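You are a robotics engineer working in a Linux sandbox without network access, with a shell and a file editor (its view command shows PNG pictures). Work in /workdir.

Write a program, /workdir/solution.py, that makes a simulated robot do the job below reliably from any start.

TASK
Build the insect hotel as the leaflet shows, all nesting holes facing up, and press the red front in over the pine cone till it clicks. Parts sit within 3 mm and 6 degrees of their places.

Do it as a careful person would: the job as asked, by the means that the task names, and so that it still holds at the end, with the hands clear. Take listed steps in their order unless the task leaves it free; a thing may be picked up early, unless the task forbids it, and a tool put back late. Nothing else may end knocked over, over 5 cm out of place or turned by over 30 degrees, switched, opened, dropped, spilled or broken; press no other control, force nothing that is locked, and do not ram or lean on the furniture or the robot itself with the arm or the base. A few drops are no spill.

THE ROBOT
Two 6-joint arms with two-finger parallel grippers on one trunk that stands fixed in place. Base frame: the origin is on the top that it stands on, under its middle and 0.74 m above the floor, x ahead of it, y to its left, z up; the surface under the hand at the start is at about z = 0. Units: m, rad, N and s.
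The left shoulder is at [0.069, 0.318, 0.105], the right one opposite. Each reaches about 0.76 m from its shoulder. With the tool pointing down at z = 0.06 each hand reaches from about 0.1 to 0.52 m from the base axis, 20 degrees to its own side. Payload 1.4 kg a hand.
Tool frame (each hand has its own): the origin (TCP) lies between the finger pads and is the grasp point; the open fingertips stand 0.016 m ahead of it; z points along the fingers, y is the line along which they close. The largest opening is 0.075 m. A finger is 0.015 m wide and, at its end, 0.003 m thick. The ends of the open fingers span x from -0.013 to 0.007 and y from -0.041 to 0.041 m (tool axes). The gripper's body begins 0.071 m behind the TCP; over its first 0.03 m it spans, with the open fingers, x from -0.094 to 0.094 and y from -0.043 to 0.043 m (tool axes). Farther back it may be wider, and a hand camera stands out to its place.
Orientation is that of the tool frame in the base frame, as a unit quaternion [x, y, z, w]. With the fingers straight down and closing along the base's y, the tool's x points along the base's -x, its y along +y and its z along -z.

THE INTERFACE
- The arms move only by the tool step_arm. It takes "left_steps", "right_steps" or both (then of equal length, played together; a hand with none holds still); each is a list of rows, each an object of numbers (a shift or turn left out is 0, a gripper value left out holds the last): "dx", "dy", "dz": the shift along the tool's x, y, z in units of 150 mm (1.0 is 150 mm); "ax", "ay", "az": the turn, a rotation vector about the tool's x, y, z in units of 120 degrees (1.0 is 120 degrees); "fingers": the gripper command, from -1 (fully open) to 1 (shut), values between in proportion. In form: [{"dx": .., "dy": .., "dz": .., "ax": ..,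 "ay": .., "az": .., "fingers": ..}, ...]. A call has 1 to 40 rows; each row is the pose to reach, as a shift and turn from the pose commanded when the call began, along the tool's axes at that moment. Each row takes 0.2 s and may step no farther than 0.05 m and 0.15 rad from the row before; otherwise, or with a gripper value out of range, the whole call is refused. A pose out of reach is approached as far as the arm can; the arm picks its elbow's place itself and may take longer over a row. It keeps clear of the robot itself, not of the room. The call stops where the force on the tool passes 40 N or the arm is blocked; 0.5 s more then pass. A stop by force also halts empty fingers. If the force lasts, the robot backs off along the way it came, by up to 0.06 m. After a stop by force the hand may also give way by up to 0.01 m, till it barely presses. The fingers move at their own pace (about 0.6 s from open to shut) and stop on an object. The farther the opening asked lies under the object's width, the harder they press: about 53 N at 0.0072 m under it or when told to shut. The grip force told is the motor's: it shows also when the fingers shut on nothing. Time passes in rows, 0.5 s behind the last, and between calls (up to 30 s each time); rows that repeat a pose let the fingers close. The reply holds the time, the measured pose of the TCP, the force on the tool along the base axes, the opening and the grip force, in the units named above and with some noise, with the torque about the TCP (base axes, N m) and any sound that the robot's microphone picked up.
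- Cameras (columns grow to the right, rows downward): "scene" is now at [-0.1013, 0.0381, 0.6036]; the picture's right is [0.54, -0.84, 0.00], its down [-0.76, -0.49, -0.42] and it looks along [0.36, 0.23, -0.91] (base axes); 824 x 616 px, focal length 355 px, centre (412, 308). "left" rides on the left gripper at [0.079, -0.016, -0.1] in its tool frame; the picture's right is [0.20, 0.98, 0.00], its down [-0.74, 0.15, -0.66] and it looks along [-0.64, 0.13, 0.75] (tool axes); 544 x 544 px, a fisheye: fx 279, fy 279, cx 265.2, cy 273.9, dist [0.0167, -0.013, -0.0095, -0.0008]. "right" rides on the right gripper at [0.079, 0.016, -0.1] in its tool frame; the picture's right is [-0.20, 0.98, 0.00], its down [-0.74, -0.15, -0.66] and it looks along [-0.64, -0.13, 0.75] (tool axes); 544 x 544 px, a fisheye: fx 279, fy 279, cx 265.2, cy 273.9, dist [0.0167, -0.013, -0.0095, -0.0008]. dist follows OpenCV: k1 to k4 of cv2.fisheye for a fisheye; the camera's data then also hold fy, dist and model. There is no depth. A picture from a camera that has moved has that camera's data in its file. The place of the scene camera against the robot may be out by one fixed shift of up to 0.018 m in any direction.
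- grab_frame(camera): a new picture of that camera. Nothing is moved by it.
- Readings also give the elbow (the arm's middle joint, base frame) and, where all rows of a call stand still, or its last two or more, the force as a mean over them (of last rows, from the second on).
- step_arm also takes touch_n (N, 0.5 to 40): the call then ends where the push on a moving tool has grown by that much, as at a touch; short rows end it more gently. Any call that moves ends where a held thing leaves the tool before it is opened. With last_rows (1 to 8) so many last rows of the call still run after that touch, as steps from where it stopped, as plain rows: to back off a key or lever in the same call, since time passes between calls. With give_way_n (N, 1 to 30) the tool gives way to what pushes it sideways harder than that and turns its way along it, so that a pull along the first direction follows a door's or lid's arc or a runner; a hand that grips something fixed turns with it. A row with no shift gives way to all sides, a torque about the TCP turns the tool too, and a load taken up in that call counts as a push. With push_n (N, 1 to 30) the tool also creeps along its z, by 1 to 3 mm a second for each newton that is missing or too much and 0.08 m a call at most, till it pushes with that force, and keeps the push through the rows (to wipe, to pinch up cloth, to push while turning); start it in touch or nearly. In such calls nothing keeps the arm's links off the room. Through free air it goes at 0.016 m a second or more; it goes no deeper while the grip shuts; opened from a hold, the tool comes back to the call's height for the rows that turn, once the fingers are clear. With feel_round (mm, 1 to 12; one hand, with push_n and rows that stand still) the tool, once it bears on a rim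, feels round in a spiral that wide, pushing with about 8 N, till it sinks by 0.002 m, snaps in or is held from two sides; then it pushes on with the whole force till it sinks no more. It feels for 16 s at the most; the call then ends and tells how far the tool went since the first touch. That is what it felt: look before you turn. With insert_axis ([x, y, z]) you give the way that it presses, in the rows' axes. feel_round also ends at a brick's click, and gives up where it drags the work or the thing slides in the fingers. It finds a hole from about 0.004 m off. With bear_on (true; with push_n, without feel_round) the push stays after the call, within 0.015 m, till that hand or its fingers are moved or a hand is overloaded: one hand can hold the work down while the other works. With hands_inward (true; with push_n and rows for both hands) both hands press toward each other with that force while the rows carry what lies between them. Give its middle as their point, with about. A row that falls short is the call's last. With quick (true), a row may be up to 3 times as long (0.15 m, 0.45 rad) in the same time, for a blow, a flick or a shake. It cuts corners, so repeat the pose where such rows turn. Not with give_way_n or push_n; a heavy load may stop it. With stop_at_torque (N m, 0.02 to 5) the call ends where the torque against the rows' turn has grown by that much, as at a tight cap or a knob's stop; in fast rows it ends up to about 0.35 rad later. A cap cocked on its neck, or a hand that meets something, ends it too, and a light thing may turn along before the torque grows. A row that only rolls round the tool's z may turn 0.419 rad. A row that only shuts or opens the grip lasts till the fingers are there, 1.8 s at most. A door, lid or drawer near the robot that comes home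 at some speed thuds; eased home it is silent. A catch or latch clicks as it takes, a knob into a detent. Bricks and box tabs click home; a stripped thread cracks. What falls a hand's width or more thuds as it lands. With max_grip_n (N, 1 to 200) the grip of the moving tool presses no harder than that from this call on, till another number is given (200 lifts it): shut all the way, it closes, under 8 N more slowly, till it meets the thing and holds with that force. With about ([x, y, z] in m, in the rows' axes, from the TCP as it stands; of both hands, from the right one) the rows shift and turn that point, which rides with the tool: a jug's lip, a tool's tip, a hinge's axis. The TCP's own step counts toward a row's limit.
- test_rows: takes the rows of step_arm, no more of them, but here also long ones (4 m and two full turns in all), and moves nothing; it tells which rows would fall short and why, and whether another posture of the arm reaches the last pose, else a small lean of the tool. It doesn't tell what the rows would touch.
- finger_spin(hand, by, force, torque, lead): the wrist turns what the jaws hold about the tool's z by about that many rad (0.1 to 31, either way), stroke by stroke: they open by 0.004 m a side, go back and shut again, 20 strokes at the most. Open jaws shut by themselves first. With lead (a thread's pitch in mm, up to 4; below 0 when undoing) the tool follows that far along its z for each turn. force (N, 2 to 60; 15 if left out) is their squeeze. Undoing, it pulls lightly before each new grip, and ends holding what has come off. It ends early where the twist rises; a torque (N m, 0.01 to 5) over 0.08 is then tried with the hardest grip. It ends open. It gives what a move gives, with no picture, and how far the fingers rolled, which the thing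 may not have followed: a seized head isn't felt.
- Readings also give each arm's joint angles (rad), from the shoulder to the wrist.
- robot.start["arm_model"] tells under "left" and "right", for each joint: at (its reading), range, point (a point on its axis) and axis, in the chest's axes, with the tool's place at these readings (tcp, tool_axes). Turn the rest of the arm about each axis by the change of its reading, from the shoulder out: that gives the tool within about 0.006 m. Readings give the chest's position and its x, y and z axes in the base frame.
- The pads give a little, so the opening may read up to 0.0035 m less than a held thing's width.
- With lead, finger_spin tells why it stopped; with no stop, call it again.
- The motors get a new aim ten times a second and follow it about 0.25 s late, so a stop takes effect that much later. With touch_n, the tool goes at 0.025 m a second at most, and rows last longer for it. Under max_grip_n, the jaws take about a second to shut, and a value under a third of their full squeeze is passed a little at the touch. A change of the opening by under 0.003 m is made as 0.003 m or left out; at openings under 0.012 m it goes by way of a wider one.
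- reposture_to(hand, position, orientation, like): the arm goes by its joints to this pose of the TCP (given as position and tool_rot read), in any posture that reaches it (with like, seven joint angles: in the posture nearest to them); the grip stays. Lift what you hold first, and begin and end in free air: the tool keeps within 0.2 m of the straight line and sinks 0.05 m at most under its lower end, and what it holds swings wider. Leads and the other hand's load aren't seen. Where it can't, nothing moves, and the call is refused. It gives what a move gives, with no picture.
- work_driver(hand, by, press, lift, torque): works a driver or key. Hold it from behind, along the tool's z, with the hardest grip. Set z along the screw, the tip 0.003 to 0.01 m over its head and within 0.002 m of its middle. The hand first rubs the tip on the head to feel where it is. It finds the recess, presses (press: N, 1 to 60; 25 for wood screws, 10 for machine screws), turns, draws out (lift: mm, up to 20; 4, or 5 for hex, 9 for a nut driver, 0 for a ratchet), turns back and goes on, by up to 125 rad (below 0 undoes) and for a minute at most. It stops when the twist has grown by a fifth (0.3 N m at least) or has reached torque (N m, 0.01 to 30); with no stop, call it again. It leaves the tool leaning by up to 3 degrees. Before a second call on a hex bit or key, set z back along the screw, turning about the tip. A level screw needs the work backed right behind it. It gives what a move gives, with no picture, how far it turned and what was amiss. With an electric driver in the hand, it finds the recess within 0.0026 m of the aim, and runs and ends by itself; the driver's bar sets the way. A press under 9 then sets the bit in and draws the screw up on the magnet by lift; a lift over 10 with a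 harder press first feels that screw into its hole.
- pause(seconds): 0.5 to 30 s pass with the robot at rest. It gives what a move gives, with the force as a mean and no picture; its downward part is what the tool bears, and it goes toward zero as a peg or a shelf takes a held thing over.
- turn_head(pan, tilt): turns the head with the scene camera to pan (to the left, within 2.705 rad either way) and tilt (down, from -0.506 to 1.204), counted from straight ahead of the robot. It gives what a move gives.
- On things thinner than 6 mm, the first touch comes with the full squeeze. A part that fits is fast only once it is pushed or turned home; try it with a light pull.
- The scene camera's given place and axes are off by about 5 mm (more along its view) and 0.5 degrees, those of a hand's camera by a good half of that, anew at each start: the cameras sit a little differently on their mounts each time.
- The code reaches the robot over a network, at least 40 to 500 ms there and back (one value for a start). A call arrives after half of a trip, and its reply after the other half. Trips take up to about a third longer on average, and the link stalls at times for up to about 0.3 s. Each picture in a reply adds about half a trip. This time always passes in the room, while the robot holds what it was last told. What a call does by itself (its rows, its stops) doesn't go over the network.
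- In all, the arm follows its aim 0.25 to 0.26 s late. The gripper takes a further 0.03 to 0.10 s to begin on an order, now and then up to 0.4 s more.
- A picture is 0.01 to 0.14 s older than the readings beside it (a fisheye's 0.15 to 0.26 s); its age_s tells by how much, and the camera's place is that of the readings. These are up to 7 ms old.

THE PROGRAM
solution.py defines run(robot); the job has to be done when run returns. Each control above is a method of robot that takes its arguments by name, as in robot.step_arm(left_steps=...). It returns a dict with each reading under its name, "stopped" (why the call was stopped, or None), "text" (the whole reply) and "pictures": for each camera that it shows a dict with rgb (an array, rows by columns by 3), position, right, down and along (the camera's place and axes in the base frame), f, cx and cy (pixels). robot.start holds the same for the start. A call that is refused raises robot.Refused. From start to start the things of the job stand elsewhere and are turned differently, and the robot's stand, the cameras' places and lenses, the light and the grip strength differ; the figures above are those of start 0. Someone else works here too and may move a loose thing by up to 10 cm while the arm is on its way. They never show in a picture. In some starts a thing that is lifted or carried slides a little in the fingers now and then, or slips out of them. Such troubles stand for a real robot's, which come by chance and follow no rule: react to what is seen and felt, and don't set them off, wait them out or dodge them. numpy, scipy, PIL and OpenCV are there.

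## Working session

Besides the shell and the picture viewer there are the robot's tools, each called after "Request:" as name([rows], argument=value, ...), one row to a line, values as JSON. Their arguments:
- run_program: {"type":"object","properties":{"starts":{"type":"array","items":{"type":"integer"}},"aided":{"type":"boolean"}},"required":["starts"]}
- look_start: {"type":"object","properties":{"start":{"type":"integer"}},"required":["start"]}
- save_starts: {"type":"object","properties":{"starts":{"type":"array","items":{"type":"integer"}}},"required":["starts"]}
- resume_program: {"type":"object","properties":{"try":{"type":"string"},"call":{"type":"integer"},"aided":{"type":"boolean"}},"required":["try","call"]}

Start 0 reads:
time: 0.0
left_position: [0.187, 0.6276, 0.1133]
left_tool_rot: [-0.002, 1.0, 0.005, -0.001]
left_wrist_force: [0.6, -0.1, -0.9]
left_moment: [-0.01, 0.02, -0.02]
left_width: 0.0749
left_grip_force: 0.3
left_joint angles: [-1.086, 0.37, 0.0, 1.431, 1.332, 1.578, -1.082]
left_elbow: [0.114, 0.4021, 0.3509]
right_position: [0.3982, -0.2965, 0.121]
right_tool_rot: [0.001, 1.0, 0.004, -0.013]
right_wrist_force: [-0.1, -0.5, -0.1]
right_moment: [0.02, 0.03, 0.01]
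right_width: 0.0749
right_grip_force: 0.1
right_joint angles: [0.005, 0.459, 0.0, 1.279, 1.429, 1.564, 0.009]
right_elbow: [0.1972, -0.2991, 0.3421]
chest position: [0.0, -0.0001, 0.1048]
chest axes: [[1.0, 0.0, 0.0], [0.0, 1.0, 0.0], [0.0, 0.0, 1.0]]
head pan, tilt: [0.574, 1.133]
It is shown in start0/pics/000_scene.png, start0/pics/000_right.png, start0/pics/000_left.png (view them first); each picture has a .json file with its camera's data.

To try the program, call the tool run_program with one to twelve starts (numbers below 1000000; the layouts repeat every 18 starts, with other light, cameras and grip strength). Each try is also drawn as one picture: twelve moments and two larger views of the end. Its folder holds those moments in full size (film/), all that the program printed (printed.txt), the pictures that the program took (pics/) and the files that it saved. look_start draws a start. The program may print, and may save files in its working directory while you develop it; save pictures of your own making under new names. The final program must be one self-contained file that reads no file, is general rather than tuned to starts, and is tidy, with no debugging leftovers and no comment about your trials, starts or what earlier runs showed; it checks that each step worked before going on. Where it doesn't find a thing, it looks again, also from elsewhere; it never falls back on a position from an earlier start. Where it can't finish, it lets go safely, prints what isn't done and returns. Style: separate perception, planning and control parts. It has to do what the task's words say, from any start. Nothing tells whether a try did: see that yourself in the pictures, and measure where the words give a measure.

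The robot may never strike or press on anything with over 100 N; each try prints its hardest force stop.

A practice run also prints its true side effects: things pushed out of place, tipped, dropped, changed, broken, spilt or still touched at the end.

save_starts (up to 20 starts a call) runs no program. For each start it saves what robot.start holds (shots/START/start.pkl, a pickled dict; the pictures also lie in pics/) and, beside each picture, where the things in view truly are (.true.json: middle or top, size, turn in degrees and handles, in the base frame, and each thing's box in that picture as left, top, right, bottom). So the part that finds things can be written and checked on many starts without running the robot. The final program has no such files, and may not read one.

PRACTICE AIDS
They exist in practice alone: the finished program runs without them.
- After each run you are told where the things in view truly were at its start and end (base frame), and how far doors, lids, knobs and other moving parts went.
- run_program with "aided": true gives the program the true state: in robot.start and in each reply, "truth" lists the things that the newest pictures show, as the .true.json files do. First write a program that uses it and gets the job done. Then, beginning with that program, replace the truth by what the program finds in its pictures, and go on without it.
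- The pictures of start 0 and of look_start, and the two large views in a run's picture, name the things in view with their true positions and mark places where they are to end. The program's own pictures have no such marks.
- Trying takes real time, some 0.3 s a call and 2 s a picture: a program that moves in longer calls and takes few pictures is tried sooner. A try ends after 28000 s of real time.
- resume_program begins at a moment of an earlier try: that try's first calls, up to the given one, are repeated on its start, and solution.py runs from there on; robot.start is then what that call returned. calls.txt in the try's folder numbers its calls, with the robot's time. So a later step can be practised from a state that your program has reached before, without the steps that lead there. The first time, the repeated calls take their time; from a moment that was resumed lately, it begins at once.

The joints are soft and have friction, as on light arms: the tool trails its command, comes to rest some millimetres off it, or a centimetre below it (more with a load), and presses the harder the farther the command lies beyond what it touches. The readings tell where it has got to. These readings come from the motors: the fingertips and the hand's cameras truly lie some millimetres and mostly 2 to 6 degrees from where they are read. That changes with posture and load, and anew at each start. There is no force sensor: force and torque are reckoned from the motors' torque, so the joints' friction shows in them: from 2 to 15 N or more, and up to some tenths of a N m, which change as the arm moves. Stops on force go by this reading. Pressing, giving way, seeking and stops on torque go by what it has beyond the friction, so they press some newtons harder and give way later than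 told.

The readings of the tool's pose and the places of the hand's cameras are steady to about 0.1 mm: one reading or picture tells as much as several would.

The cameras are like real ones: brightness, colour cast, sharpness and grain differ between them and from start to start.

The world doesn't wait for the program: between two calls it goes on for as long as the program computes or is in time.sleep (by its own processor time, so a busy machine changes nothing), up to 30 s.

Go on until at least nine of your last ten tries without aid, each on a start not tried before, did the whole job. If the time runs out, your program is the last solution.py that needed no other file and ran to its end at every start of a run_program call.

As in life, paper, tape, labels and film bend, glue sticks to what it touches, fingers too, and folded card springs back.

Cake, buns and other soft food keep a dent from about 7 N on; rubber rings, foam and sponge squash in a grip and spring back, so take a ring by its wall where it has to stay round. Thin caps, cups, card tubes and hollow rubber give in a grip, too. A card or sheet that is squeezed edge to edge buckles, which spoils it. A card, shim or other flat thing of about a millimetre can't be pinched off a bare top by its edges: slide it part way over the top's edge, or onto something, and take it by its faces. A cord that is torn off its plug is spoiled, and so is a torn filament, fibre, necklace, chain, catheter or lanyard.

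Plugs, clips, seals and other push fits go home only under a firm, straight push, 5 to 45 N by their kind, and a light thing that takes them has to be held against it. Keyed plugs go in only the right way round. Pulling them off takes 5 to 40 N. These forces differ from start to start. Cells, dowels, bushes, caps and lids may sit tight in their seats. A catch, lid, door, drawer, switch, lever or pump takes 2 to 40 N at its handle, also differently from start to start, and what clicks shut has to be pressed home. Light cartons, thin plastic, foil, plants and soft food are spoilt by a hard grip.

```bash
cd /workdir; ls -laR . | head -50; nproc; free -g; python3 -c "import cv2, numpy, scipy; print(cv2.__version__, numpy.__version__, scipy.__version__)"; for f in start0/pics/*.json; do echo $f; cat $f; echo; done
```

```text
.:
total 16
drwxr-xr-x  4 agent agent 4096 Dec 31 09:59 .
drwxr-xr-x 22 root  root  4096 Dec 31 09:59 ..
drwxr-xr-x  2 agent agent 4096 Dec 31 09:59 pics
drwxr-xr-x  3 agent agent 4096 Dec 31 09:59 start0

./pics:
total 8
drwxr-xr-x 2 agent agent 4096 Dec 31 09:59 .
drwxr-xr-x 4 agent agent 4096 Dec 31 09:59 ..

./start0:
total 12
drwxr-xr-x 3 agent agent 4096 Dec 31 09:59 .
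drwxr-xr-x 4 agent agent 4096 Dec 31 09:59 ..
drwxr-xr-x 2 agent agent 4096 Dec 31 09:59 pics

./start0/pics:
total 1624
drwxr-xr-x 2 agent agent   4096 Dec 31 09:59 .
drwxr-xr-x 3 agent agent   4096 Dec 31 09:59 ..
-rw-r--r-- 1 agent agent    274 Jan  1  1970 000_left.json
-rw-r--r-- 1 agent agent 425346 Jan  1  1970 000_left.png
-rw-r--r-- 1 agent agent    276 Jan  1  1970 000_right.json
-rw-r--r-- 1 agent agent 307763 Jan  1  1970 000_right.png
-rw-r--r-- 1 agent agent    199 Jan  1  1970 000_scene.json
-rw-r--r-- 1 agent agent 903948 Jan  1  1970 000_scene.png
2
               total        used        free      shared  buff/cache   available
Mem:               3           0           3           0           0           3
Swap:              0           0           0
4.12.0 2.3.5 1.16.1
start0/pics/000_left.json
{"position": [0.1091, 0.6104, 0.214], "right": [-0.2064, 0.9785, 0.0094], "down": [0.7396, 0.1497, 0.6562], "along": [0.6407, 0.1424, -0.7545], "f": 279.0, "cx": 265.2, "cy": 273.9, "fy": 279.0, "dist": [0.0167, -0.013, -0.0095, -0.0008], "model": "fisheye", "age_s": 0.208}
start0/pics/000_right.json
{"position": [0.3224, -0.2807, 0.2239], "right": [0.2058, 0.9786, 0.0004], "down": [0.7551, -0.1591, 0.636], "along": [0.6225, -0.1305, -0.7717], "f": 279.0, "cx": 265.2, "cy": 273.9, "fy": 279.0, "dist": [0.0167, -0.013, -0.0095, -0.0008], "model": "fisheye", "age_s": 0.189}
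start0/pics/000_scene.json
{"position": [-0.1013, 0.0381, 0.6036], "right": [0.5439, -0.8392, 0.0], "down": [-0.7597, -0.4923, -0.4249], "along": [0.3565, 0.2311, -0.9053], "f": 355.3, "cx": 412.0, "cy": 308.0, "age_s": 0.044}
```

View /workdir/start0/pics/000_scene.png

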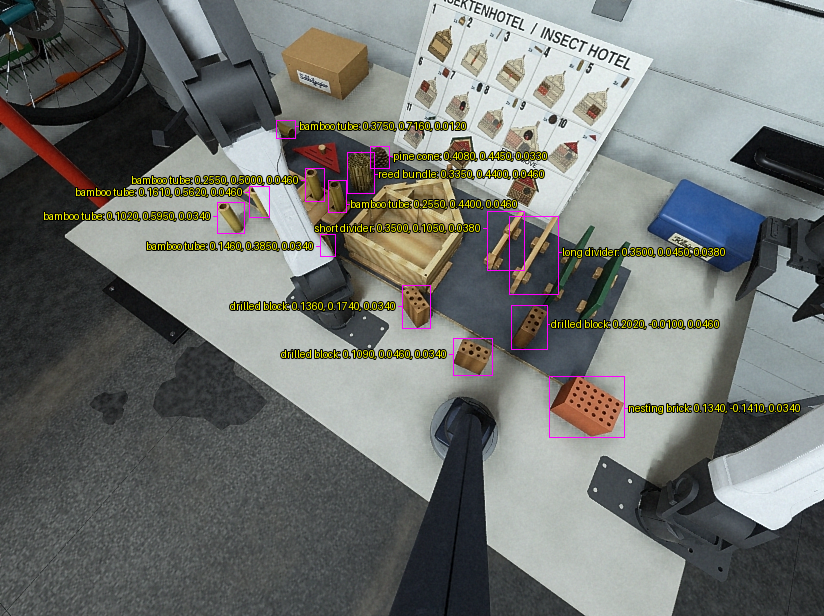

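View /workdir/start0/pics/000_right.png

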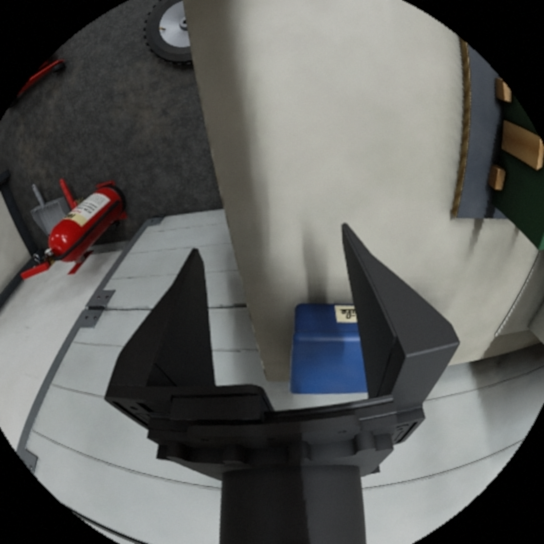

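View /workdir/start0/pics/000_left.png

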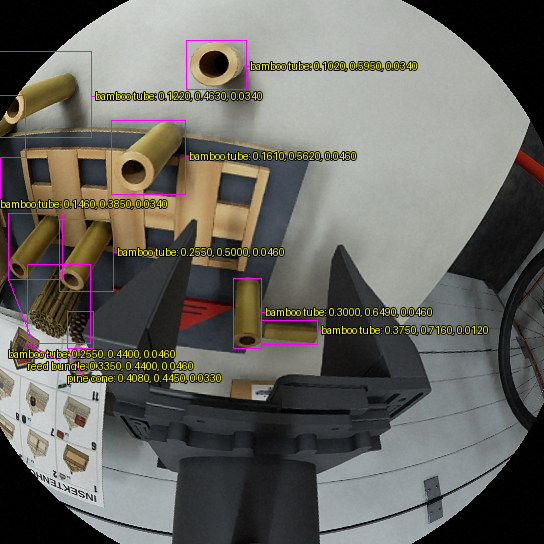

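Request:
save_starts(starts=[0,1,2,3,4,5,6,7,8,9,10,11,12,13,14,15,16,17])

```text
shots/0: start.pkl, pics/000_scene.true.json, pics/000_right.true.json, pics/000_left.true.json
shots/1: start.pkl, pics/000_scene.true.json, pics/000_right.true.json, pics/000_left.true.json
shots/2: start.pkl, pics/000_scene.true.json, pics/000_right.true.json, pics/000_left.true.json
shots/3: start.pkl, pics/000_scene.true.json, pics/000_right.true.json, pics/000_left.true.json
shots/4: start.pkl, pics/000_scene.true.json, pics/000_right.true.json, pics/000_left.true.json
shots/5: start.pkl, pics/000_scene.true.json, pics/000_right.true.json, pics/000_left.true.json
shots/6: start.pkl, pics/000_scene.true.json, pics/000_right.true.json, pics/000_left.true.json
shots/7: start.pkl, pics/000_scene.true.json, pics/000_right.true.json, pics/000_left.true.json
shots/8: start.pkl, pics/000_scene.true.json, pics/000_right.true.json, pics/000_left.true.json
shots/9: start.pkl, pics/000_scene.true.json, pics/000_right.true.json, pics/000_left.true.json
shots/10: start.pkl, pics/000_scene.true.json, pics/000_right.true.json, pics/000_left.true.json
shots/11: start.pkl, pics/000_scene.true.json, pics/000_right.true.json, pics/000_left.true.json
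shots/12: start.pkl, pics/000_scene.true.json, pics/000_right.true.json, pics/000_left.true.json
shots/13: start.pkl, pics/000_scene.true.json, pics/000_right.true.json, pics/000_left.true.json
shots/14: start.pkl, pics/000_scene.true.json, pics/000_right.true.json, pics/000_left.true.json
shots/15: start.pkl, pics/000_scene.true.json, pics/000_right.true.json, pics/000_left.true.json
shots/16: start.pkl, pics/000_scene.true.json, pics/000_right.true.json, pics/000_left.true.json
shots/17: start.pkl, pics/000_scene.true.json, pics/000_right.true.json, pics/000_left.true.json
```

```bash
cd /workdir; ls -R shots/0; cat shots/0/pics/000_scene.true.json; echo; cat shots/0/pics/000_left.true.json; python3 -c "
import pickle
d=pickle.load(open('shots/0/start.pkl','rb'))
for k,v in d.items():
    if k!='pictures': print(k, v)
for k,v in d['pictures'].items():
    print(k, {a:(b if a!='rgb' else b.shape) for a,b in v.items()})
"
```

```text
shots/0:
pics
start.pkl

shots/0/pics:
000_left.json
000_left.png
000_left.true.json
000_right.json
000_right.png
000_right.true.json
000_scene.json
000_scene.png
000_scene.true.json
{"time_s": 0.0, "things": [{"name": "short divider", "centre": [0.35, 0.105, 0.038], "size": [0.117, 0.009, 0.052], "yaw": 0.0, "tilt": 0, "foot_top_z": [0.012, 0.064], "box": [487, 211, 524, 270]}, {"name": "long divider", "centre": [0.35, 0.045, 0.038], "size": [0.165, 0.009, 0.052], "yaw": 0.0, "tilt": 0, "foot_top_z": [0.012, 0.064], "box": [509, 216, 558, 294]}, {"name": "bamboo tube", "centre": [0.161, 0.562, 0.046], "size": [0.024, 0.024, 0.068], "yaw": -135.0, "tilt": 0, "foot_top_z": [0.012, 0.08], "box": [249, 186, 269, 217]}, {"name": "bamboo tube", "centre": [0.102, 0.595, 0.034], "size": [0.024, 0.024, 0.068], "yaw": -171.0, "tilt": 0, "foot_top_z":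 [0.0, 0.068], "box": [217, 202, 244, 233]}, {"name": "bamboo tube", "centre": [0.122, 0.463, 0.034], "size": [0.024, 0.024, 0.068], "yaw": 95.0, "tilt": 0, "foot_top_z": [0.0, 0.068]}, {"name": "bamboo tube", "centre": [0.146, 0.385, 0.034], "size": [0.024, 0.024, 0.068], "yaw": -48.0, "tilt": 0, "foot_top_z": [0.0, 0.068], "box": [320, 234, 335, 256]}, {"name": "bamboo tube", "centre": [0.3, 0.649, 0.046], "size": [0.024, 0.024, 0.068], "yaw": -177.0, "tilt": 0, "foot_top_z": [0.012, 0.08]}, {"name": "bamboo tube", "centre": [0.375, 0.716, 0.012], "size": [0.024, 0.024, 0.068], "yaw": 179.0, "tilt": 90, "foot_top_z": [-0.005, 0.028], "box": [276, 120, 295, 138]}, {"name": "bamboo tube", "centre": [0.255, 0.5, 0.046], "size": [0.024, 0.024, 0.068], "yaw": -150.0, "tilt": 0, "foot_top_z": [0.012, 0.08], "box": [305, 168, 324, 201]}, {"name": "bamboo tube", "centre": [0.255, 0.44, 0.046], "size": [0.024, 0.024, 0.068], "yaw": -100.0, "tilt": 0, "foot_top_z": [0.012, 0.08], "box": [328, 180, 346, 212]}, {"name": "drilled block", "centre": [0.136, 0.174, 0.034], "size": [0.024, 0.049, 0.068], "yaw": 155.0, "tilt": 0, "foot_top_z": [0.0, 0.068], "box": [402, 285, 430, 328]}, {"name": "drilled block", "centre": [0.109, 0.046, 0.034], "size": [0.024, 0.049, 0.068], "yaw": 7.0, "tilt": 0, "foot_top_z": [0.0, 0.068], "box": [453, 338, 492, 375]}, {"name": "drilled block", "centre": [0.202, -0.01, 0.046], "size": [0.024, 0.049, 0.068], "yaw": -90.0, "tilt": 0, "foot_top_z": [0.012, 0.08], "box": [511, 305, 547, 349]}, {"name": "nesting brick", "centre": [0.134, -0.141, 0.034], "size": [0.073, 0.049, 0.068], "yaw": 88.0, "tilt": 0, "foot_top_z": [0.0, 0.068], "box": [549, 376, 624, 437]}, {"name": "reed bundle", "centre": [0.335, 0.44, 0.046], "size": [0.048, 0.047, 0.068], "yaw":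 -90.0, "tilt": 0, "foot_top_z": [0.012, 0.08], "box": [347, 152, 374, 193]}, {"name": "pine cone", "centre": [0.408, 0.445, 0.033], "size": [0.042, 0.042, 0.041], "yaw": -90.0, "tilt": 0, "foot_top_z": [0.012, 0.053], "box": [370, 146, 389, 168]}]}
{"time_s": 0.0, "things": [{"name": "short divider", "centre": [0.35, 0.105, 0.038], "size": [0.117, 0.009, 0.052], "yaw": 0.0, "tilt": 0, "foot_top_z": [0.012, 0.064]}, {"name": "long divider", "centre": [0.35, 0.045, 0.038], "size": [0.165, 0.009, 0.052], "yaw": 0.0, "tilt": 0, "foot_top_z": [0.012, 0.064]}, {"name": "bamboo tube", "centre": [0.161, 0.562, 0.046], "size": [0.024, 0.024, 0.068], "yaw": -135.0, "tilt": 0, "foot_top_z": [0.012, 0.08], "box": [111, 120, 185, 194]}, {"name": "bamboo tube", "centre": [0.102, 0.595, 0.034], "size": [0.024, 0.024, 0.068], "yaw": -171.0, "tilt": 0, "foot_top_z": [0.0, 0.068], "box": [186, 40, 246, 89]}, {"name": "bamboo tube", "centre": [0.122, 0.463, 0.034], "size": [0.024, 0.024, 0.068], "yaw": 95.0, "tilt": 0, "foot_top_z": [0.0, 0.068], "box": [-9, 51, 91, 137]}, {"name": "bamboo tube", "centre": [0.146, 0.385, 0.034], "size": [0.024, 0.024, 0.068], "yaw": -48.0, "tilt": 0, "foot_top_z": [0.0, 0.068], "box": [-28, 95, 25, 157]}, {"name": "bamboo tube", "centre": [0.3, 0.649, 0.046], "size": [0.024, 0.024, 0.068], "yaw": -177.0, "tilt": 0, "foot_top_z": [0.012, 0.08], "box": [233, 278, 261, 348]}, {"name": "bamboo tube", "centre": [0.375, 0.716, 0.012], "size": [0.024, 0.024, 0.068], "yaw": 179.0, "tilt": 90, "foot_top_z": [-0.005, 0.028], "box": [261, 320, 317, 344]}, {"name": "bamboo tube", "centre": [0.255, 0.5, 0.046], "size": [0.024, 0.024, 0.068], "yaw": -150.0, "tilt": 0, "foot_top_z": [0.012, 0.08], "box": [59, 219, 113, 291]}, {"name": "bamboo tube", "centre": [0.255, 0.44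, 0.046], "size": [0.024, 0.024, 0.068], "yaw": -100.0, "tilt": 0, "foot_top_z": [0.012, 0.08], "box": [8, 213, 62, 279]}, {"name": "drilled block", "centre": [0.136, 0.174, 0.034], "size": [0.024, 0.049, 0.068], "yaw": 155.0, "tilt": 0, "foot_top_z": [0.0, 0.068]}, {"name": "drilled block", "centre": [0.109, 0.046, 0.034], "size": [0.024, 0.049, 0.068], "yaw": 7.0, "tilt": 0, "foot_top_z": [0.0, 0.068]}, {"name": "drilled block", "centre": [0.202, -0.01, 0.046], "size": [0.024, 0.049, 0.068], "yaw": -90.0, "tilt": 0, "foot_top_z": [0.012, 0.08]}, {"name": "nesting brick", "centre": [0.134, -0.141, 0.034], "size": [0.073, 0.049, 0.068], "yaw": 88.0, "tilt": 0, "foot_top_z": [0.0, 0.068]}, {"name": "reed bundle", "centre": [0.335, 0.44, 0.046], "size": [0.048, 0.047, 0.068], "yaw": -90.0, "tilt": 0, "foot_top_z": [0.012, 0.08], "box": [27, 264, 90, 343]}, {"name": "pine cone", "centre": [0.408, 0.445, 0.033], "size": [0.042, 0.042, 0.041], "yaw": -90.0, "tilt": 0, "foot_top_z": [0.012, 0.053], "box": [67, 311, 93, 348]}]}stopped None
text time: 0.0
left_position: [0.187, 0.6276, 0.1133]
left_tool_rot: [-0.002, 1.0, 0.005, -0.001]
left_wrist_force: [0.6, -0.1, -0.9]
left_moment: [-0.01, 0.02, -0.02]
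left_width: 0.0749
left_grip_force: 0.3
left_joint angles: [-1.086, 0.37, 0.0, 1.431, 1.332, 1.578, -1.082]
left_elbow: [0.114, 0.4021, 0.3509]
right_position: [0.3982, -0.2965, 0.121]
right_tool_rot: [0.001, 1.0, 0.004, -0.013]
right_wrist_force: [-0.1, -0.5, -0.1]
right_moment: [0.02, 0.03, 0.01]
right_width: 0.0749
right_grip_force: 0.1
right_joint angles: [0.005, 0.459, 0.0, 1.279, 1.429, 1.564, 0.009]
right_elbow: [0.1972, -0.2991, 0.3421]
chest position: [0.0, -0.0001, 0.1048]
chest axes: [[1.0, 0.0, 0.0], [0.0, 1.0, 0.0], [0.0, 0.0, 1.0]]
head pan, tilt: [0.574, 1.133]
time 0.0
left_position [0.187, 0.6276, 0.1133]
left_tool_rot [-0.002, 1.0, 0.005, -0.001]
left_wrist_force [0.6, -0.1, -0.9]
left_moment [-0.01, 0.02, -0.02]
left_width 0.0749
left_grip_force 0.3
left_joint angles [-1.086, 0.37, 0.0, 1.431, 1.332, 1.578, -1.082]
left_elbow [0.114, 0.4021, 0.3509]
right_position [0.3982, -0.2965, 0.121]
right_tool_rot [0.001, 1.0, 0.004, -0.013]
right_wrist_force [-0.1, -0.5, -0.1]
right_moment [0.02, 0.03, 0.01]
right_width 0.0749
right_grip_force 0.1
right_joint angles [0.005, 0.459, 0.0, 1.279, 1.429, 1.564, 0.009]
right_elbow [0.1972, -0.2991, 0.3421]
chest position [0.0, -0.0001, 0.1048]
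chest axes [[1.0, 0.0, 0.0], [0.0, 1.0, 0.0], [0.0, 0.0, 1.0]]
head pan, tilt [0.574, 1.133]
arm_model {'left': {'at': [-1.08629, 0.37088, 0.0, 1.43065, 1.33238, 1.5776, -1.08245], 'range': [[-2.58309, 3.01942], [-1.53589, 2.05949], [0.0, 0.0], [0.03491, 3.05433], [-1.53589, 1.53589], [0.03491, 3.10669], [-2.05949, 2.05949]], 'point': [[0.06, 0.3, -0.0409], [0.0693, 0.3177, 0.0], [0.0693, 0.3177, 0.0], [0.1139, 0.4024, 0.2461], [0.2314, 0.6256, 0.2485], [0.25, 0.661, 0.1748], [0.2315, 0.6264, 0.1392]], 'axis': [[0.0, 0.0, -1.0], [-0.8849, 0.4657, 0.0], [0.0, 0.0, 0.0], [-0.8849, 0.4657, 0.0], [-0.8849, 0.4657, 0.0], [0.4657, 0.8849, 0.0078], [0.0023, -0.0101, 0.9999]], 'slides': [False, False, False, False, False, False, False], 'tcp': [0.1872, 0.6276, 0.0083], 'tool_axes': [[-1.0, -0.0039, 0.0023], [-0.0039, 0.9999, 0.0101], [-0.0023, 0.0101, -0.9999]]}, 'right': {'at': [0.00593, 0.45902, 0.0, 1.27968, 1.4296, 1.56347, 0.00838], 'range': [[-2.58309, 3.01942], [-1.53589, 2.05949], [0.0, 0.0], [0.03491, 3.05433], [-1.53589, 1.53589], [0.03491, 3.10669], [-2.05949, 2.05949]], 'point': [[0.06, -0.3, -0.0409], [0.08, -0.2999, 0.0], [0.08, -0.2999, 0.0], [0.197, -0.2992, 0.2367], [0.4485, -0.2977, 0.255], [0.4861, -0.2975, 0.1799], [0.4456, -0.2975, 0.1457]], 'axis': [[0.0, 0.0, 1.0], [-0.0059, 1.0, 0.0], [0.0, 0.0, 0.0], [-0.0059, 1.0, 0.0], [-0.0059, 1.0, 0.0], [-0.9996, -0.0059, 0.0265], [-0.0266, 0.0072, -0.9996]], 'slides': [False, False, False, False, False, False, False], 'tcp': [0.3982, -0.2964, 0.0159], 'tool_axes': [[-0.9996, 0.0025, 0.0266], [0.0026, 1.0, 0.0072], [-0.0266, 0.0072, -0.9996]]}}
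scene {'position': array([-0.1013,  0.0381,  0.6036]), 'right': array([ 0.5439, -0.8392,  0.    ]), 'down': array([-0.7597, -0.4923, -0.4249]), 'along': array([ 0.3565,  0.2311, -0.9053]), 'f': 355.3, 'cx': 412.0, 'cy': 308.0, 'age_s': 0.044, 'rgb': (616, 824, 3)}
right {'position': array([ 0.3224, -0.2807,  0.2239]), 'right': array([2.058e-01, 9.786e-01, 4.000e-04]), 'down': array([ 0.7551, -0.1591,  0.636 ]), 'along': array([ 0.6225, -0.1305, -0.7717]), 'f': 279.0, 'cx': 265.2, 'cy': 273.9, 'fy': 279.0, 'dist': array([ 0.0167, -0.013 , -0.0095, -0.0008]), 'model': 'fisheye', 'age_s': 0.189, 'rgb': (544, 544, 3)}
left {'position': array([0.1091, 0.6104, 0.214 ]), 'right': array([-0.2064,  0.9785,  0.0094]), 'down': array([0.7396, 0.1497, 0.6562]), 'along': array([ 0.6407,  0.1424, -0.7545]), 'f': 279.0, 'cx': 265.2, 'cy': 273.9, 'fy': 279.0, 'dist': array([ 0.0167, -0.013 , -0.0095, -0.0008]), 'model': 'fisheye', 'age_s': 0.208, 'rgb': (544, 544, 3)}
```

```bash
cd /workdir; mkdir -p dev view; cat > dev/ls_truth.py <<'E'
import json,pickle,sys
for s in map(int,sys.argv[1:]):
    d=pickle.load(open(f'shots/{s}/start.pkl','rb'))
    t=json.load(open(f'shots/{s}/pics/000_scene.true.json'))['things']
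    print('==',s,'head',d['head pan, tilt'],'L',d['left_position'],'R',d['right_position'],'cam',d['pictures']['scene']['position'],d['pictures']['scene']['f'])
    print('  '+' | '.join(f"{x['name'].split()[-1][:5]} {x['centre'][0]:.3f},{x['centre'][1]:.3f},{x['centre'][2]:.3f} y{x['yaw']:.0f}"+(f" T{x['tilt']}" if x['tilt'] else '') for x in t))
E
python3 dev/ls_truth.py $(seq 0 17)
python3 -c "
from PIL import Image
im=Image.open('shots/0/pics/000_scene.png').crop((380,0,680,260)).resize((1500,1300),Image.LANCZOS); im.save('view/a.png')"
```

```text
== 0 head [0.574, 1.133] L [0.187, 0.6276, 0.1133] R [0.3982, -0.2965, 0.121] cam [-0.1013  0.0381  0.6036] 355.3
  divid 0.350,0.105,0.038 y0 | divid 0.350,0.045,0.038 y0 | tube 0.161,0.562,0.046 y-135 | tube 0.102,0.595,0.034 y-171 | tube 0.122,0.463,0.034 y95 | tube 0.146,0.385,0.034 y-48 | tube 0.300,0.649,0.046 y-177 | tube 0.375,0.716,0.012 y179 T90 | tube 0.255,0.500,0.046 y-150 | tube 0.255,0.440,0.046 y-100 | block 0.136,0.174,0.034 y155 | block 0.109,0.046,0.034 y7 | block 0.202,-0.010,0.046 y-90 | brick 0.134,-0.141,0.034 y88 | bundl 0.335,0.440,0.046 y-90 | cone 0.408,0.445,0.033 y-90
== 1 head [0.344, 1.105] L [0.1868, 0.6278, 0.114] R [0.3978, -0.2971, 0.1215] cam [-0.0917  0.0244  0.6057] 350.0
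  divid 0.400,0.055,0.038 y0 | divid 0.400,-0.005,0.038 y0 | tube 0.164,0.567,0.034 y38 | tube 0.233,0.613,0.046 y91 | tube 0.164,0.478,0.012 y90 T90 | tube 0.170,0.422,0.012 y-88 T90 | tube 0.342,0.611,0.046 y-37 | tube 0.533,0.525,0.012 y90 T90 | tube 0.305,0.450,0.046 y-150 | tube 0.288,0.082,0.046 y119 | block 0.145,0.121,0.034 y-174 | block 0.176,0.200,0.034 y-41 | block 0.158,-0.019,0.034 y-170 | brick 0.244,-0.166,0.046 y66 | bundl 0.367,0.363,0.046 y-137 | cone 0.444,0.356,0.033 y-112
== 2 head [-0.017, 0.965] L [0.3961, 0.2972, 0.1132] R [0.3987, -0.297, 0.1199] cam [-0.076  -0.0014  0.6165] 332.6
  divid 0.400,-0.145,0.038 y0 | divid 0.400,-0.205,0.038 y0 | tube 0.257,0.412,0.046 y51 | tube 0.189,0.415,0.034 y-8 | tube 0.174,0.200,0.034 y145 | tube 0.173,0.280,0.034 y15 | tube 0.489,0.289,0.046 y45 | tube 0.305,0.310,0.046 y160 | tube 0.401,0.256,0.046 y26 | tube 0.305,0.190,0.046 y-100 | block 0.163,-0.123,0.034 y162 | block 0.162,-0.026,0.034 y11 | block 0.188,-0.197,0.034 y-26 | brick 0.218,-0.398,0.042 y86 T16 | bundl 0.379,0.158,0.046 y-77 | cone 0.458,0.195,0.033 y-90
== 3 head [0.129, 1.1] L [0.3967, 0.297, 0.1149] R [0.397, -0.2969, 0.1222] cam [-0.0877  0.0094  0.6059] 367.7
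  divid 0.400,-0.145,0.038 y0 | divid 0.400,-0.205,0.038 y0 | tube 0.164,0.316,0.034 y-5 | tube 0.193,0.013,0.034 y-16 | tube 0.173,0.107,0.034 y-147 | tube 0.375,0.435,0.034 y80 | tube 0.332,0.417,0.046 y-77 | tube 0.339,0.249,0.046 y-88 | tube 0.305,0.190,0.046 y-100 | block 0.269,-0.129,0.046 y-5 | block 0.175,-0.068,0.034 y-159 | block 0.172,-0.143,0.034 y-96 | brick 0.215,-0.270,0.046 y56 | bundl 0.385,0.190,0.046 y-90 | cone 0.469,0.187,0.033 y16 | board 0.400,-0.274,0.052 y0
== 4 head [0.304, 0.92] L [0.3952, 0.297, 0.1176] R [0.3975, -0.2972, 0.1241] cam [-0.0765  0.0261  0.6204] 375.2
  divid 0.400,-0.045,0.038 y0 | divid 0.400,-0.105,0.038 y0 | tube 0.197,0.483,0.034 y-164 | tube 0.170,0.429,0.034 y-9 | tube 0.150,0.121,0.034 y101 | tube 0.188,0.211,0.034 y52 | tube 0.488,0.388,0.046 y-5 | tube 0.404,0.563,0.012 y0 T90 | tube 0.357,0.378,0.046 y179 | tube 0.305,0.290,0.046 y-100 | block 0.168,-0.110,0.034 y103 | block 0.180,0.062,0.039 y110 T16 | block 0.257,-0.115,0.046 y-10 | brick 0.181,-0.223,0.041 y-10 T12 | bundl 0.376,0.267,0.046 y29 | cone 0.458,0.295,0.033 y-90
== 5 head [-0.003, 1.075] L [0.3973, 0.2966, 0.1161] R [0.3972, -0.2966, 0.1211] cam [-8.490e-02 -2.000e-04  6.078e-01] 316.6
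  divid 0.400,-0.145,0.038 y0 | divid 0.400,-0.205,0.038 y0 | tube 0.165,0.315,0.012 y-90 T90 | tube 0.150,0.097,0.034 y-106 | tube 0.173,0.153,0.012 y91 T90 | tube 0.301,0.463,0.012 y-179 T90 | tube 0.305,0.310,0.046 y160 | tube 0.305,0.250,0.046 y-150 | tube 0.305,0.190,0.046 y-100 | block 0.166,-0.027,0.034 y60 | block 0.165,-0.207,0.025 y93 T90 | block 0.145,0.044,0.034 y104 | brick 0.243,-0.440,0.025 y11 T90 | bundl 0.375,0.199,0.046 y-172 | cone 0.458,0.195,0.033 y-90 | board 0.400,-0.274,0.052 y0
== 6 head [-0.379, 0.972] L [0.3974, 0.2973, 0.1138] R [0.3983, -0.2967, 0.1203] cam [-0.0824 -0.0309  0.616 ] 427.7
  divid 0.400,-0.345,0.038 y0 | divid 0.400,-0.405,0.038 y0 | tube 0.166,0.201,0.012 y91 T90 | tube 0.193,0.147,0.034 y140 | tube 0.172,0.067,0.012 y-86 T90 | tube 0.145,-0.079,0.034 y90 | tube 0.298,0.218,0.046 y97 | tube 0.393,0.123,0.046 y-161 | tube 0.403,0.071,0.046 y84 | tube 0.305,-0.010,0.046 y-100 | block 0.278,-0.381,0.046 y52 | block 0.165,-0.460,0.034 y33 | block 0.189,-0.169,0.034 y-170 | brick 0.217,-0.575,0.046 y168 | bundl 0.387,0.003,0.046 y82 | cone 0.461,0.019,0.033 y91
== 7 head [0.51, 0.988] L [0.3943, 0.2968, 0.115] R [0.396, -0.2973, 0.1218] cam [-0.0883  0.0401  0.6146] 346.6
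  divid 0.400,0.055,0.038 y0 | divid 0.400,-0.005,0.038 y0 | tube 0.245,0.570,0.046 y-90 | tube 0.189,0.577,0.034 y83 | tube 0.212,0.361,0.046 y-50 | tube 0.158,0.432,0.034 y146 | tube 0.277,0.664,0.012 y-177 T90 | tube 0.536,0.557,0.012 y-90 T90 | tube 0.288,0.344,0.046 y21 | tube 0.305,0.390,0.046 y-100 | block 0.154,0.213,0.034 y153 | block 0.248,0.057,0.046 y-111 | block 0.161,0.077,0.034 y140 | brick 0.174,-0.080,0.040 y-132 T10 | bundl 0.373,0.364,0.046 y-122 | cone 0.458,0.395,0.033 y-90
== 8 head [0.248, 0.927] L [0.3949, 0.2976, 0.1139] R [0.3982, -0.2966, 0.1202] cam [-0.0756  0.0213  0.6198] 383.8
  divid 0.400,-0.045,0.038 y0 | divid 0.400,-0.105,0.038 y0 | tube 0.145,0.446,0.034 y9 | tube 0.224,0.508,0.046 y1 | tube 0.162,0.235,0.012 y-92 T90 | tube 0.286,0.504,0.046 y-15 | tube 0.375,0.518,0.046 y165 | tube 0.305,0.350,0.046 y-150 | tube 0.305,0.290,0.046 y-100 | block 0.170,0.115,0.034 y-149 | block 0.160,0.017,0.034 y-15 | block 0.179,-0.060,0.034 y-33 | brick 0.257,-0.178,0.046 y-94 | bundl 0.385,0.290,0.046 y-90 | cone 0.477,0.309,0.033 y56 | board 0.400,-0.174,0.052 y0
== 9 head [0.019, 1.0] L [0.3982, 0.2968, 0.1019] R [0.398, -0.2969, 0.1207] cam [-0.0787  0.0015  0.6137] 404.2
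  divid 0.400,-0.145,0.038 y0 | divid 0.400,-0.205,0.038 y0 | tube 0.162,0.331,0.034 y-35 | tube 0.184,0.417,0.034 y123 | tube 0.181,0.127,0.034 y43 | tube 0.150,0.051,0.034 y-150 | tube 0.337,0.417,0.046 y-172 | tube 0.340,0.323,0.046 y-129 | tube 0.305,0.250,0.046 y-150 | tube 0.305,0.190,0.046 y-100 | block 0.156,0.197,0.012 y98 T90 | block 0.173,-0.258,0.034 y57 | block 0.182,-0.060,0.034 y7 | brick 0.213,-0.377,0.046 y161 | bundl 0.369,0.157,0.046 y-38 | cone 0.458,0.195,0.033 y-90
== 10 head [-0.129, 0.99] L [0.3981, 0.297, 0.1143] R [0.3975, -0.2968, 0.1214] cam [-0.0785 -0.0107  0.6146] 383.7
  divid 0.400,-0.245,0.038 y0 | divid 0.400,-0.305,0.038 y0 | tube 0.189,0.237,0.034 y-43 | tube 0.170,0.286,0.012 y-88 T90 | tube 0.149,0.051,0.034 y94 | tube 0.195,0.156,0.034 y73 | tube 0.305,0.270,0.046 y110 | tube 0.292,0.369,0.012 y-179 T90 | tube 0.305,0.150,0.046 y-150 | tube 0.305,0.090,0.046 y-100 | block 0.282,-0.214,0.046 y8 | block 0.158,-0.100,0.034 y2 | block 0.190,-0.205,0.034 y163 | brick 0.168,-0.439,0.039 y-121 T17 | bundl 0.385,0.090,0.046 y-90 | cone 0.468,0.055,0.033 y19
== 11 head [0.253, 0.979] L [0.2198, 0.5098, 0.1139] R [0.3972, -0.2975, 0.1214] cam [-0.0797  0.0208  0.6154] 330.1
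  divid 0.400,-0.045,0.038 y0 | divid 0.400,-0.105,0.038 y0 | tube 0.161,0.442,0.012 y-89 T90 | tube 0.171,0.555,0.012 y49 T90 | tube 0.161,0.350,0.012 y90 T90 | tube 0.163,0.018,0.034 y27 | tube 0.522,0.385,0.023 y94 T68 | tube 0.305,0.410,0.046 y160 | tube 0.342,0.352,0.046 y-156 | tube 0.307,0.249,0.046 y72 | block 0.148,-0.075,0.034 y176 | block 0.167,-0.162,0.034 y93 | block 0.284,-0.159,0.046 y-135 | brick 0.217,-0.258,0.046 y7 | bundl 0.385,0.290,0.046 y-90 | cone 0.458,0.295,0.033 y-90
== 12 head [0.188, 1.166] L [0.3971, 0.2966, 0.1275] R [0.3983, -0.2972, 0.1252] cam [-0.0943  0.0125  0.6014] 336.5
  divid 0.400,-0.045,0.038 y0 | divid 0.400,-0.105,0.038 y0 | tube 0.153,0.438,0.034 y31 | tube 0.273,0.572,0.012 y179 T90 | tube 0.174,0.153,0.034 y171 | tube 0.197,0.040,0.034 y42 | tube 0.336,0.507,0.046 y7 | tube 0.433,0.564,0.012 y0 T90 | tube 0.341,0.365,0.046 y38 | tube 0.305,0.290,0.046 y-100 | block 0.177,-0.079,0.039 y111 T15 | block 0.153,0.085,0.034 y-179 | block 0.279,-0.054,0.046 y166 | brick 0.146,-0.257,0.025 y79 T90 | bundl 0.385,0.290,0.046 y-90 | cone 0.454,0.256,0.033 y-126
== 13 head [0.347, 0.866] L [0.1864, 0.627, 0.1175] R [0.3982, -0.297, 0.1204] cam [-0.0741  0.0311  0.6253] 329.6
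  divid 0.400,0.055,0.038 y0 | divid 0.400,-0.005,0.038 y0 | tube 0.168,0.614,0.034 y31 | tube 0.177,0.527,0.034 y51 | tube 0.173,0.425,0.034 y93 | tube 0.187,0.182,0.034 y163 | tube 0.350,0.520,0.046 y-119 | tube 0.486,0.493,0.046 y-33 | tube 0.305,0.450,0.046 y-150 | tube 0.305,0.390,0.046 y-100 | block 0.156,-0.055,0.034 y-44 | block 0.181,0.031,0.034 y52 | block 0.247,0.051,0.046 y-134 | brick 0.272,-0.168,0.046 y-167 | bundl 0.389,0.406,0.046 y-154 | cone 0.458,0.395,0.033 y-90
== 14 head [0.073, 0.958] L [0.396, 0.2964, 0.1118] R [0.3985, -0.2969, 0.1191] cam [-0.0757  0.0063  0.617 ] 382.9
  divid 0.400,-0.145,0.038 y0 | divid 0.400,-0.205,0.038 y0 | tube 0.168,0.341,0.034 y-52 | tube 0.217,0.408,0.046 y146 | tube 0.179,0.031,0.034 y-179 | tube 0.186,0.189,0.034 y-173 | tube 0.305,0.370,0.046 y110 | tube 0.292,0.459,0.012 y2 T90 | tube 0.354,0.271,0.046 y11 | tube 0.305,0.190,0.046 y-100 | block 0.283,-0.253,0.046 y-176 | block 0.160,0.112,0.034 y-136 | block 0.177,-0.131,0.034 y-48 | brick 0.261,-0.354,0.046 y-174 | bundl 0.385,0.190,0.046 y-90 | cone 0.448,0.189,0.033 y158
== 15 head [-0.005, 0.916] L [0.3949, 0.2973, 0.1143] R [0.3981, -0.297, 0.1203] cam [-7.230e-02 -5.000e-04  6.206e-01] 334.0
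  divid 0.400,-0.145,0.038 y0 | divid 0.400,-0.205,0.038 y0 | tube 0.224,0.410,0.046 y102 | tube 0.174,0.315,0.012 y-83 T90 | tube 0.151,0.213,0.034 y89 | tube 0.185,0.142,0.034 y49 | tube 0.305,0.370,0.046 y110 | tube 0.305,0.310,0.046 y160 | tube 0.305,0.250,0.046 y-150 | tube 0.305,0.190,0.046 y-100 | block 0.179,-0.215,0.039 y53 T25 | block 0.165,-0.075,0.034 y-128 | block 0.271,-0.196,0.046 y-145 | brick 0.173,-0.283,0.034 y-89 | bundl 0.385,0.190,0.046 y-90 | cone 0.458,0.195,0.033 y-90
== 16 head [-0.176, 0.88] L [0.3944, 0.2967, 0.1137] R [0.3981, -0.2971, 0.1205] cam [-0.0711 -0.0158  0.6239] 309.2
  divid 0.400,-0.195,0.038 y0 | divid 0.400,-0.255,0.038 y0 | tube 0.191,0.255,0.034 y-8 | tube 0.194,0.311,0.034 y28 | tube 0.186,0.048,0.034 y33 | tube 0.160,0.151,0.012 y-77 T90 | tube 0.331,0.414,0.012 y4 T90 | tube 0.305,0.260,0.046 y160 | tube 0.350,0.198,0.046 y31 | tube 0.305,0.140,0.046 y-100 | block 0.171,-0.232,0.034 y-154 | block 0.158,-0.173,0.012 y111 T90 | block 0.252,-0.310,0.046 y-90 | brick 0.271,-0.443,0.044 y117 T16 | bundl 0.383,0.119,0.046 y79 | cone 0.461,0.124,0.033 y60
== 17 head [0.108, 0.909] L [0.397, 0.2962, 0.1066] R [0.398, -0.2977, 0.1196] cam [-0.0723  0.0095  0.6213] 410.9
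  divid 0.400,-0.145,0.038 y0 | divid 0.400,-0.205,0.038 y0 | tube 0.217,0.414,0.046 y28 | tube 0.149,0.038,0.034 y-76 | tube 0.152,0.304,0.034 y122 | tube 0.305,0.370,0.046 y110 | tube 0.353,0.309,0.046 y-16 | tube 0.305,0.250,0.046 y-150 | tube 0.480,0.252,0.046 y-99 | block 0.151,-0.212,0.034 y22 | block 0.157,-0.066,0.034 y158 | block 0.282,-0.147,0.046 y96 | brick 0.227,-0.304,0.046 y-22 | bundl 0.385,0.190,0.046 y-90 | cone 0.465,0.168,0.033 y-97 | board 0.400,-0.274,0.052 y0
```

View /workdir/view/a.png

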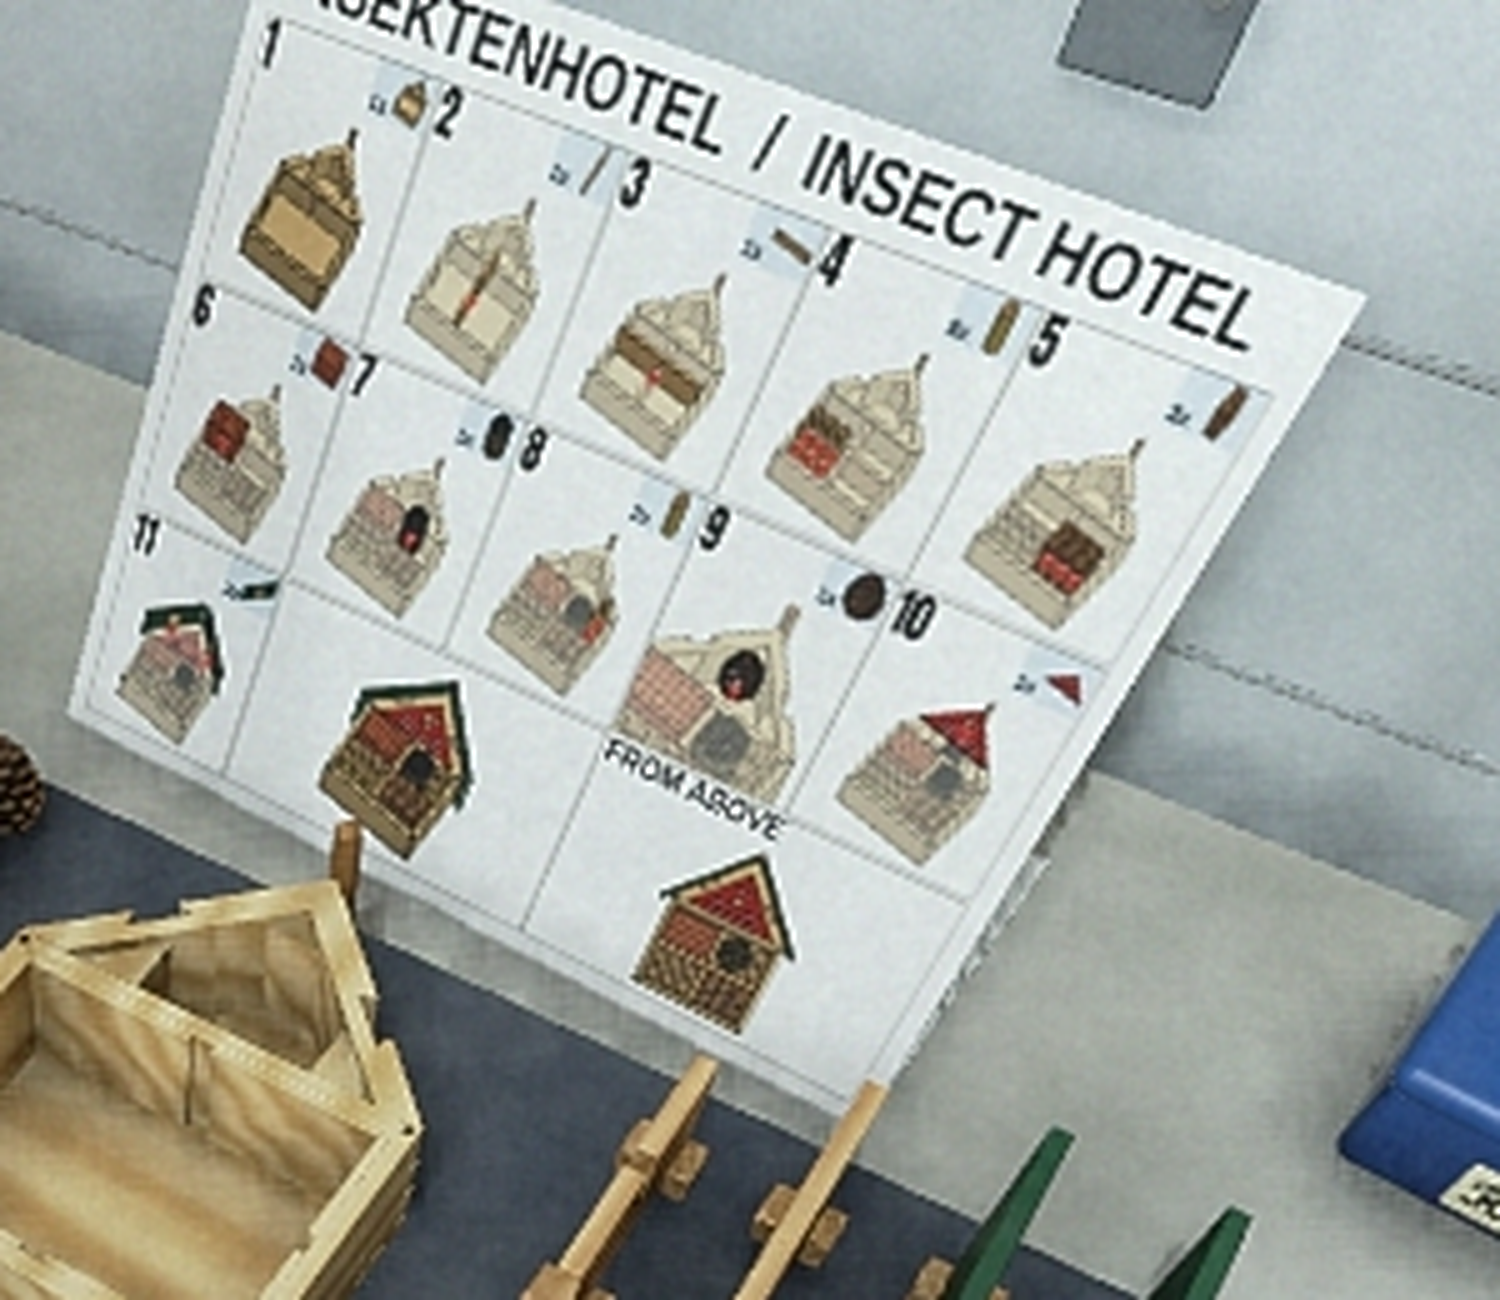

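```bash
cd /workdir; cat > dev/sheet.py <<'E'
import sys
from PIL import Image, ImageDraw
out=sys.argv[1]; cols=int(sys.argv[2]); sc=float(sys.argv[3]); fs=sys.argv[4:]
ims=[Image.open(f).convert('RGB') for f in fs]
ims=[i.resize((int(i.width*sc),int(i.height*sc)),Image.LANCZOS) for i in ims]
w=max(i.width for i in ims); h=max(i.height for i in ims)
S=Image.new('RGB',(w*cols,h*((len(ims)+cols-1)//cols)))
for k,i in enumerate(ims):
    ImageDraw.Draw(i).text((3,3),'/'.join(fs[k].split('/')[-3:]),fill=(255,255,0))
    S.paste(i,((k%cols)*w,(k//cols)*h))
S.save(out)
E
python3 dev/sheet.py view/a.png 2 1 shots/{2,5,6,11}/pics/000_scene.png
```

```text
(no output)
```

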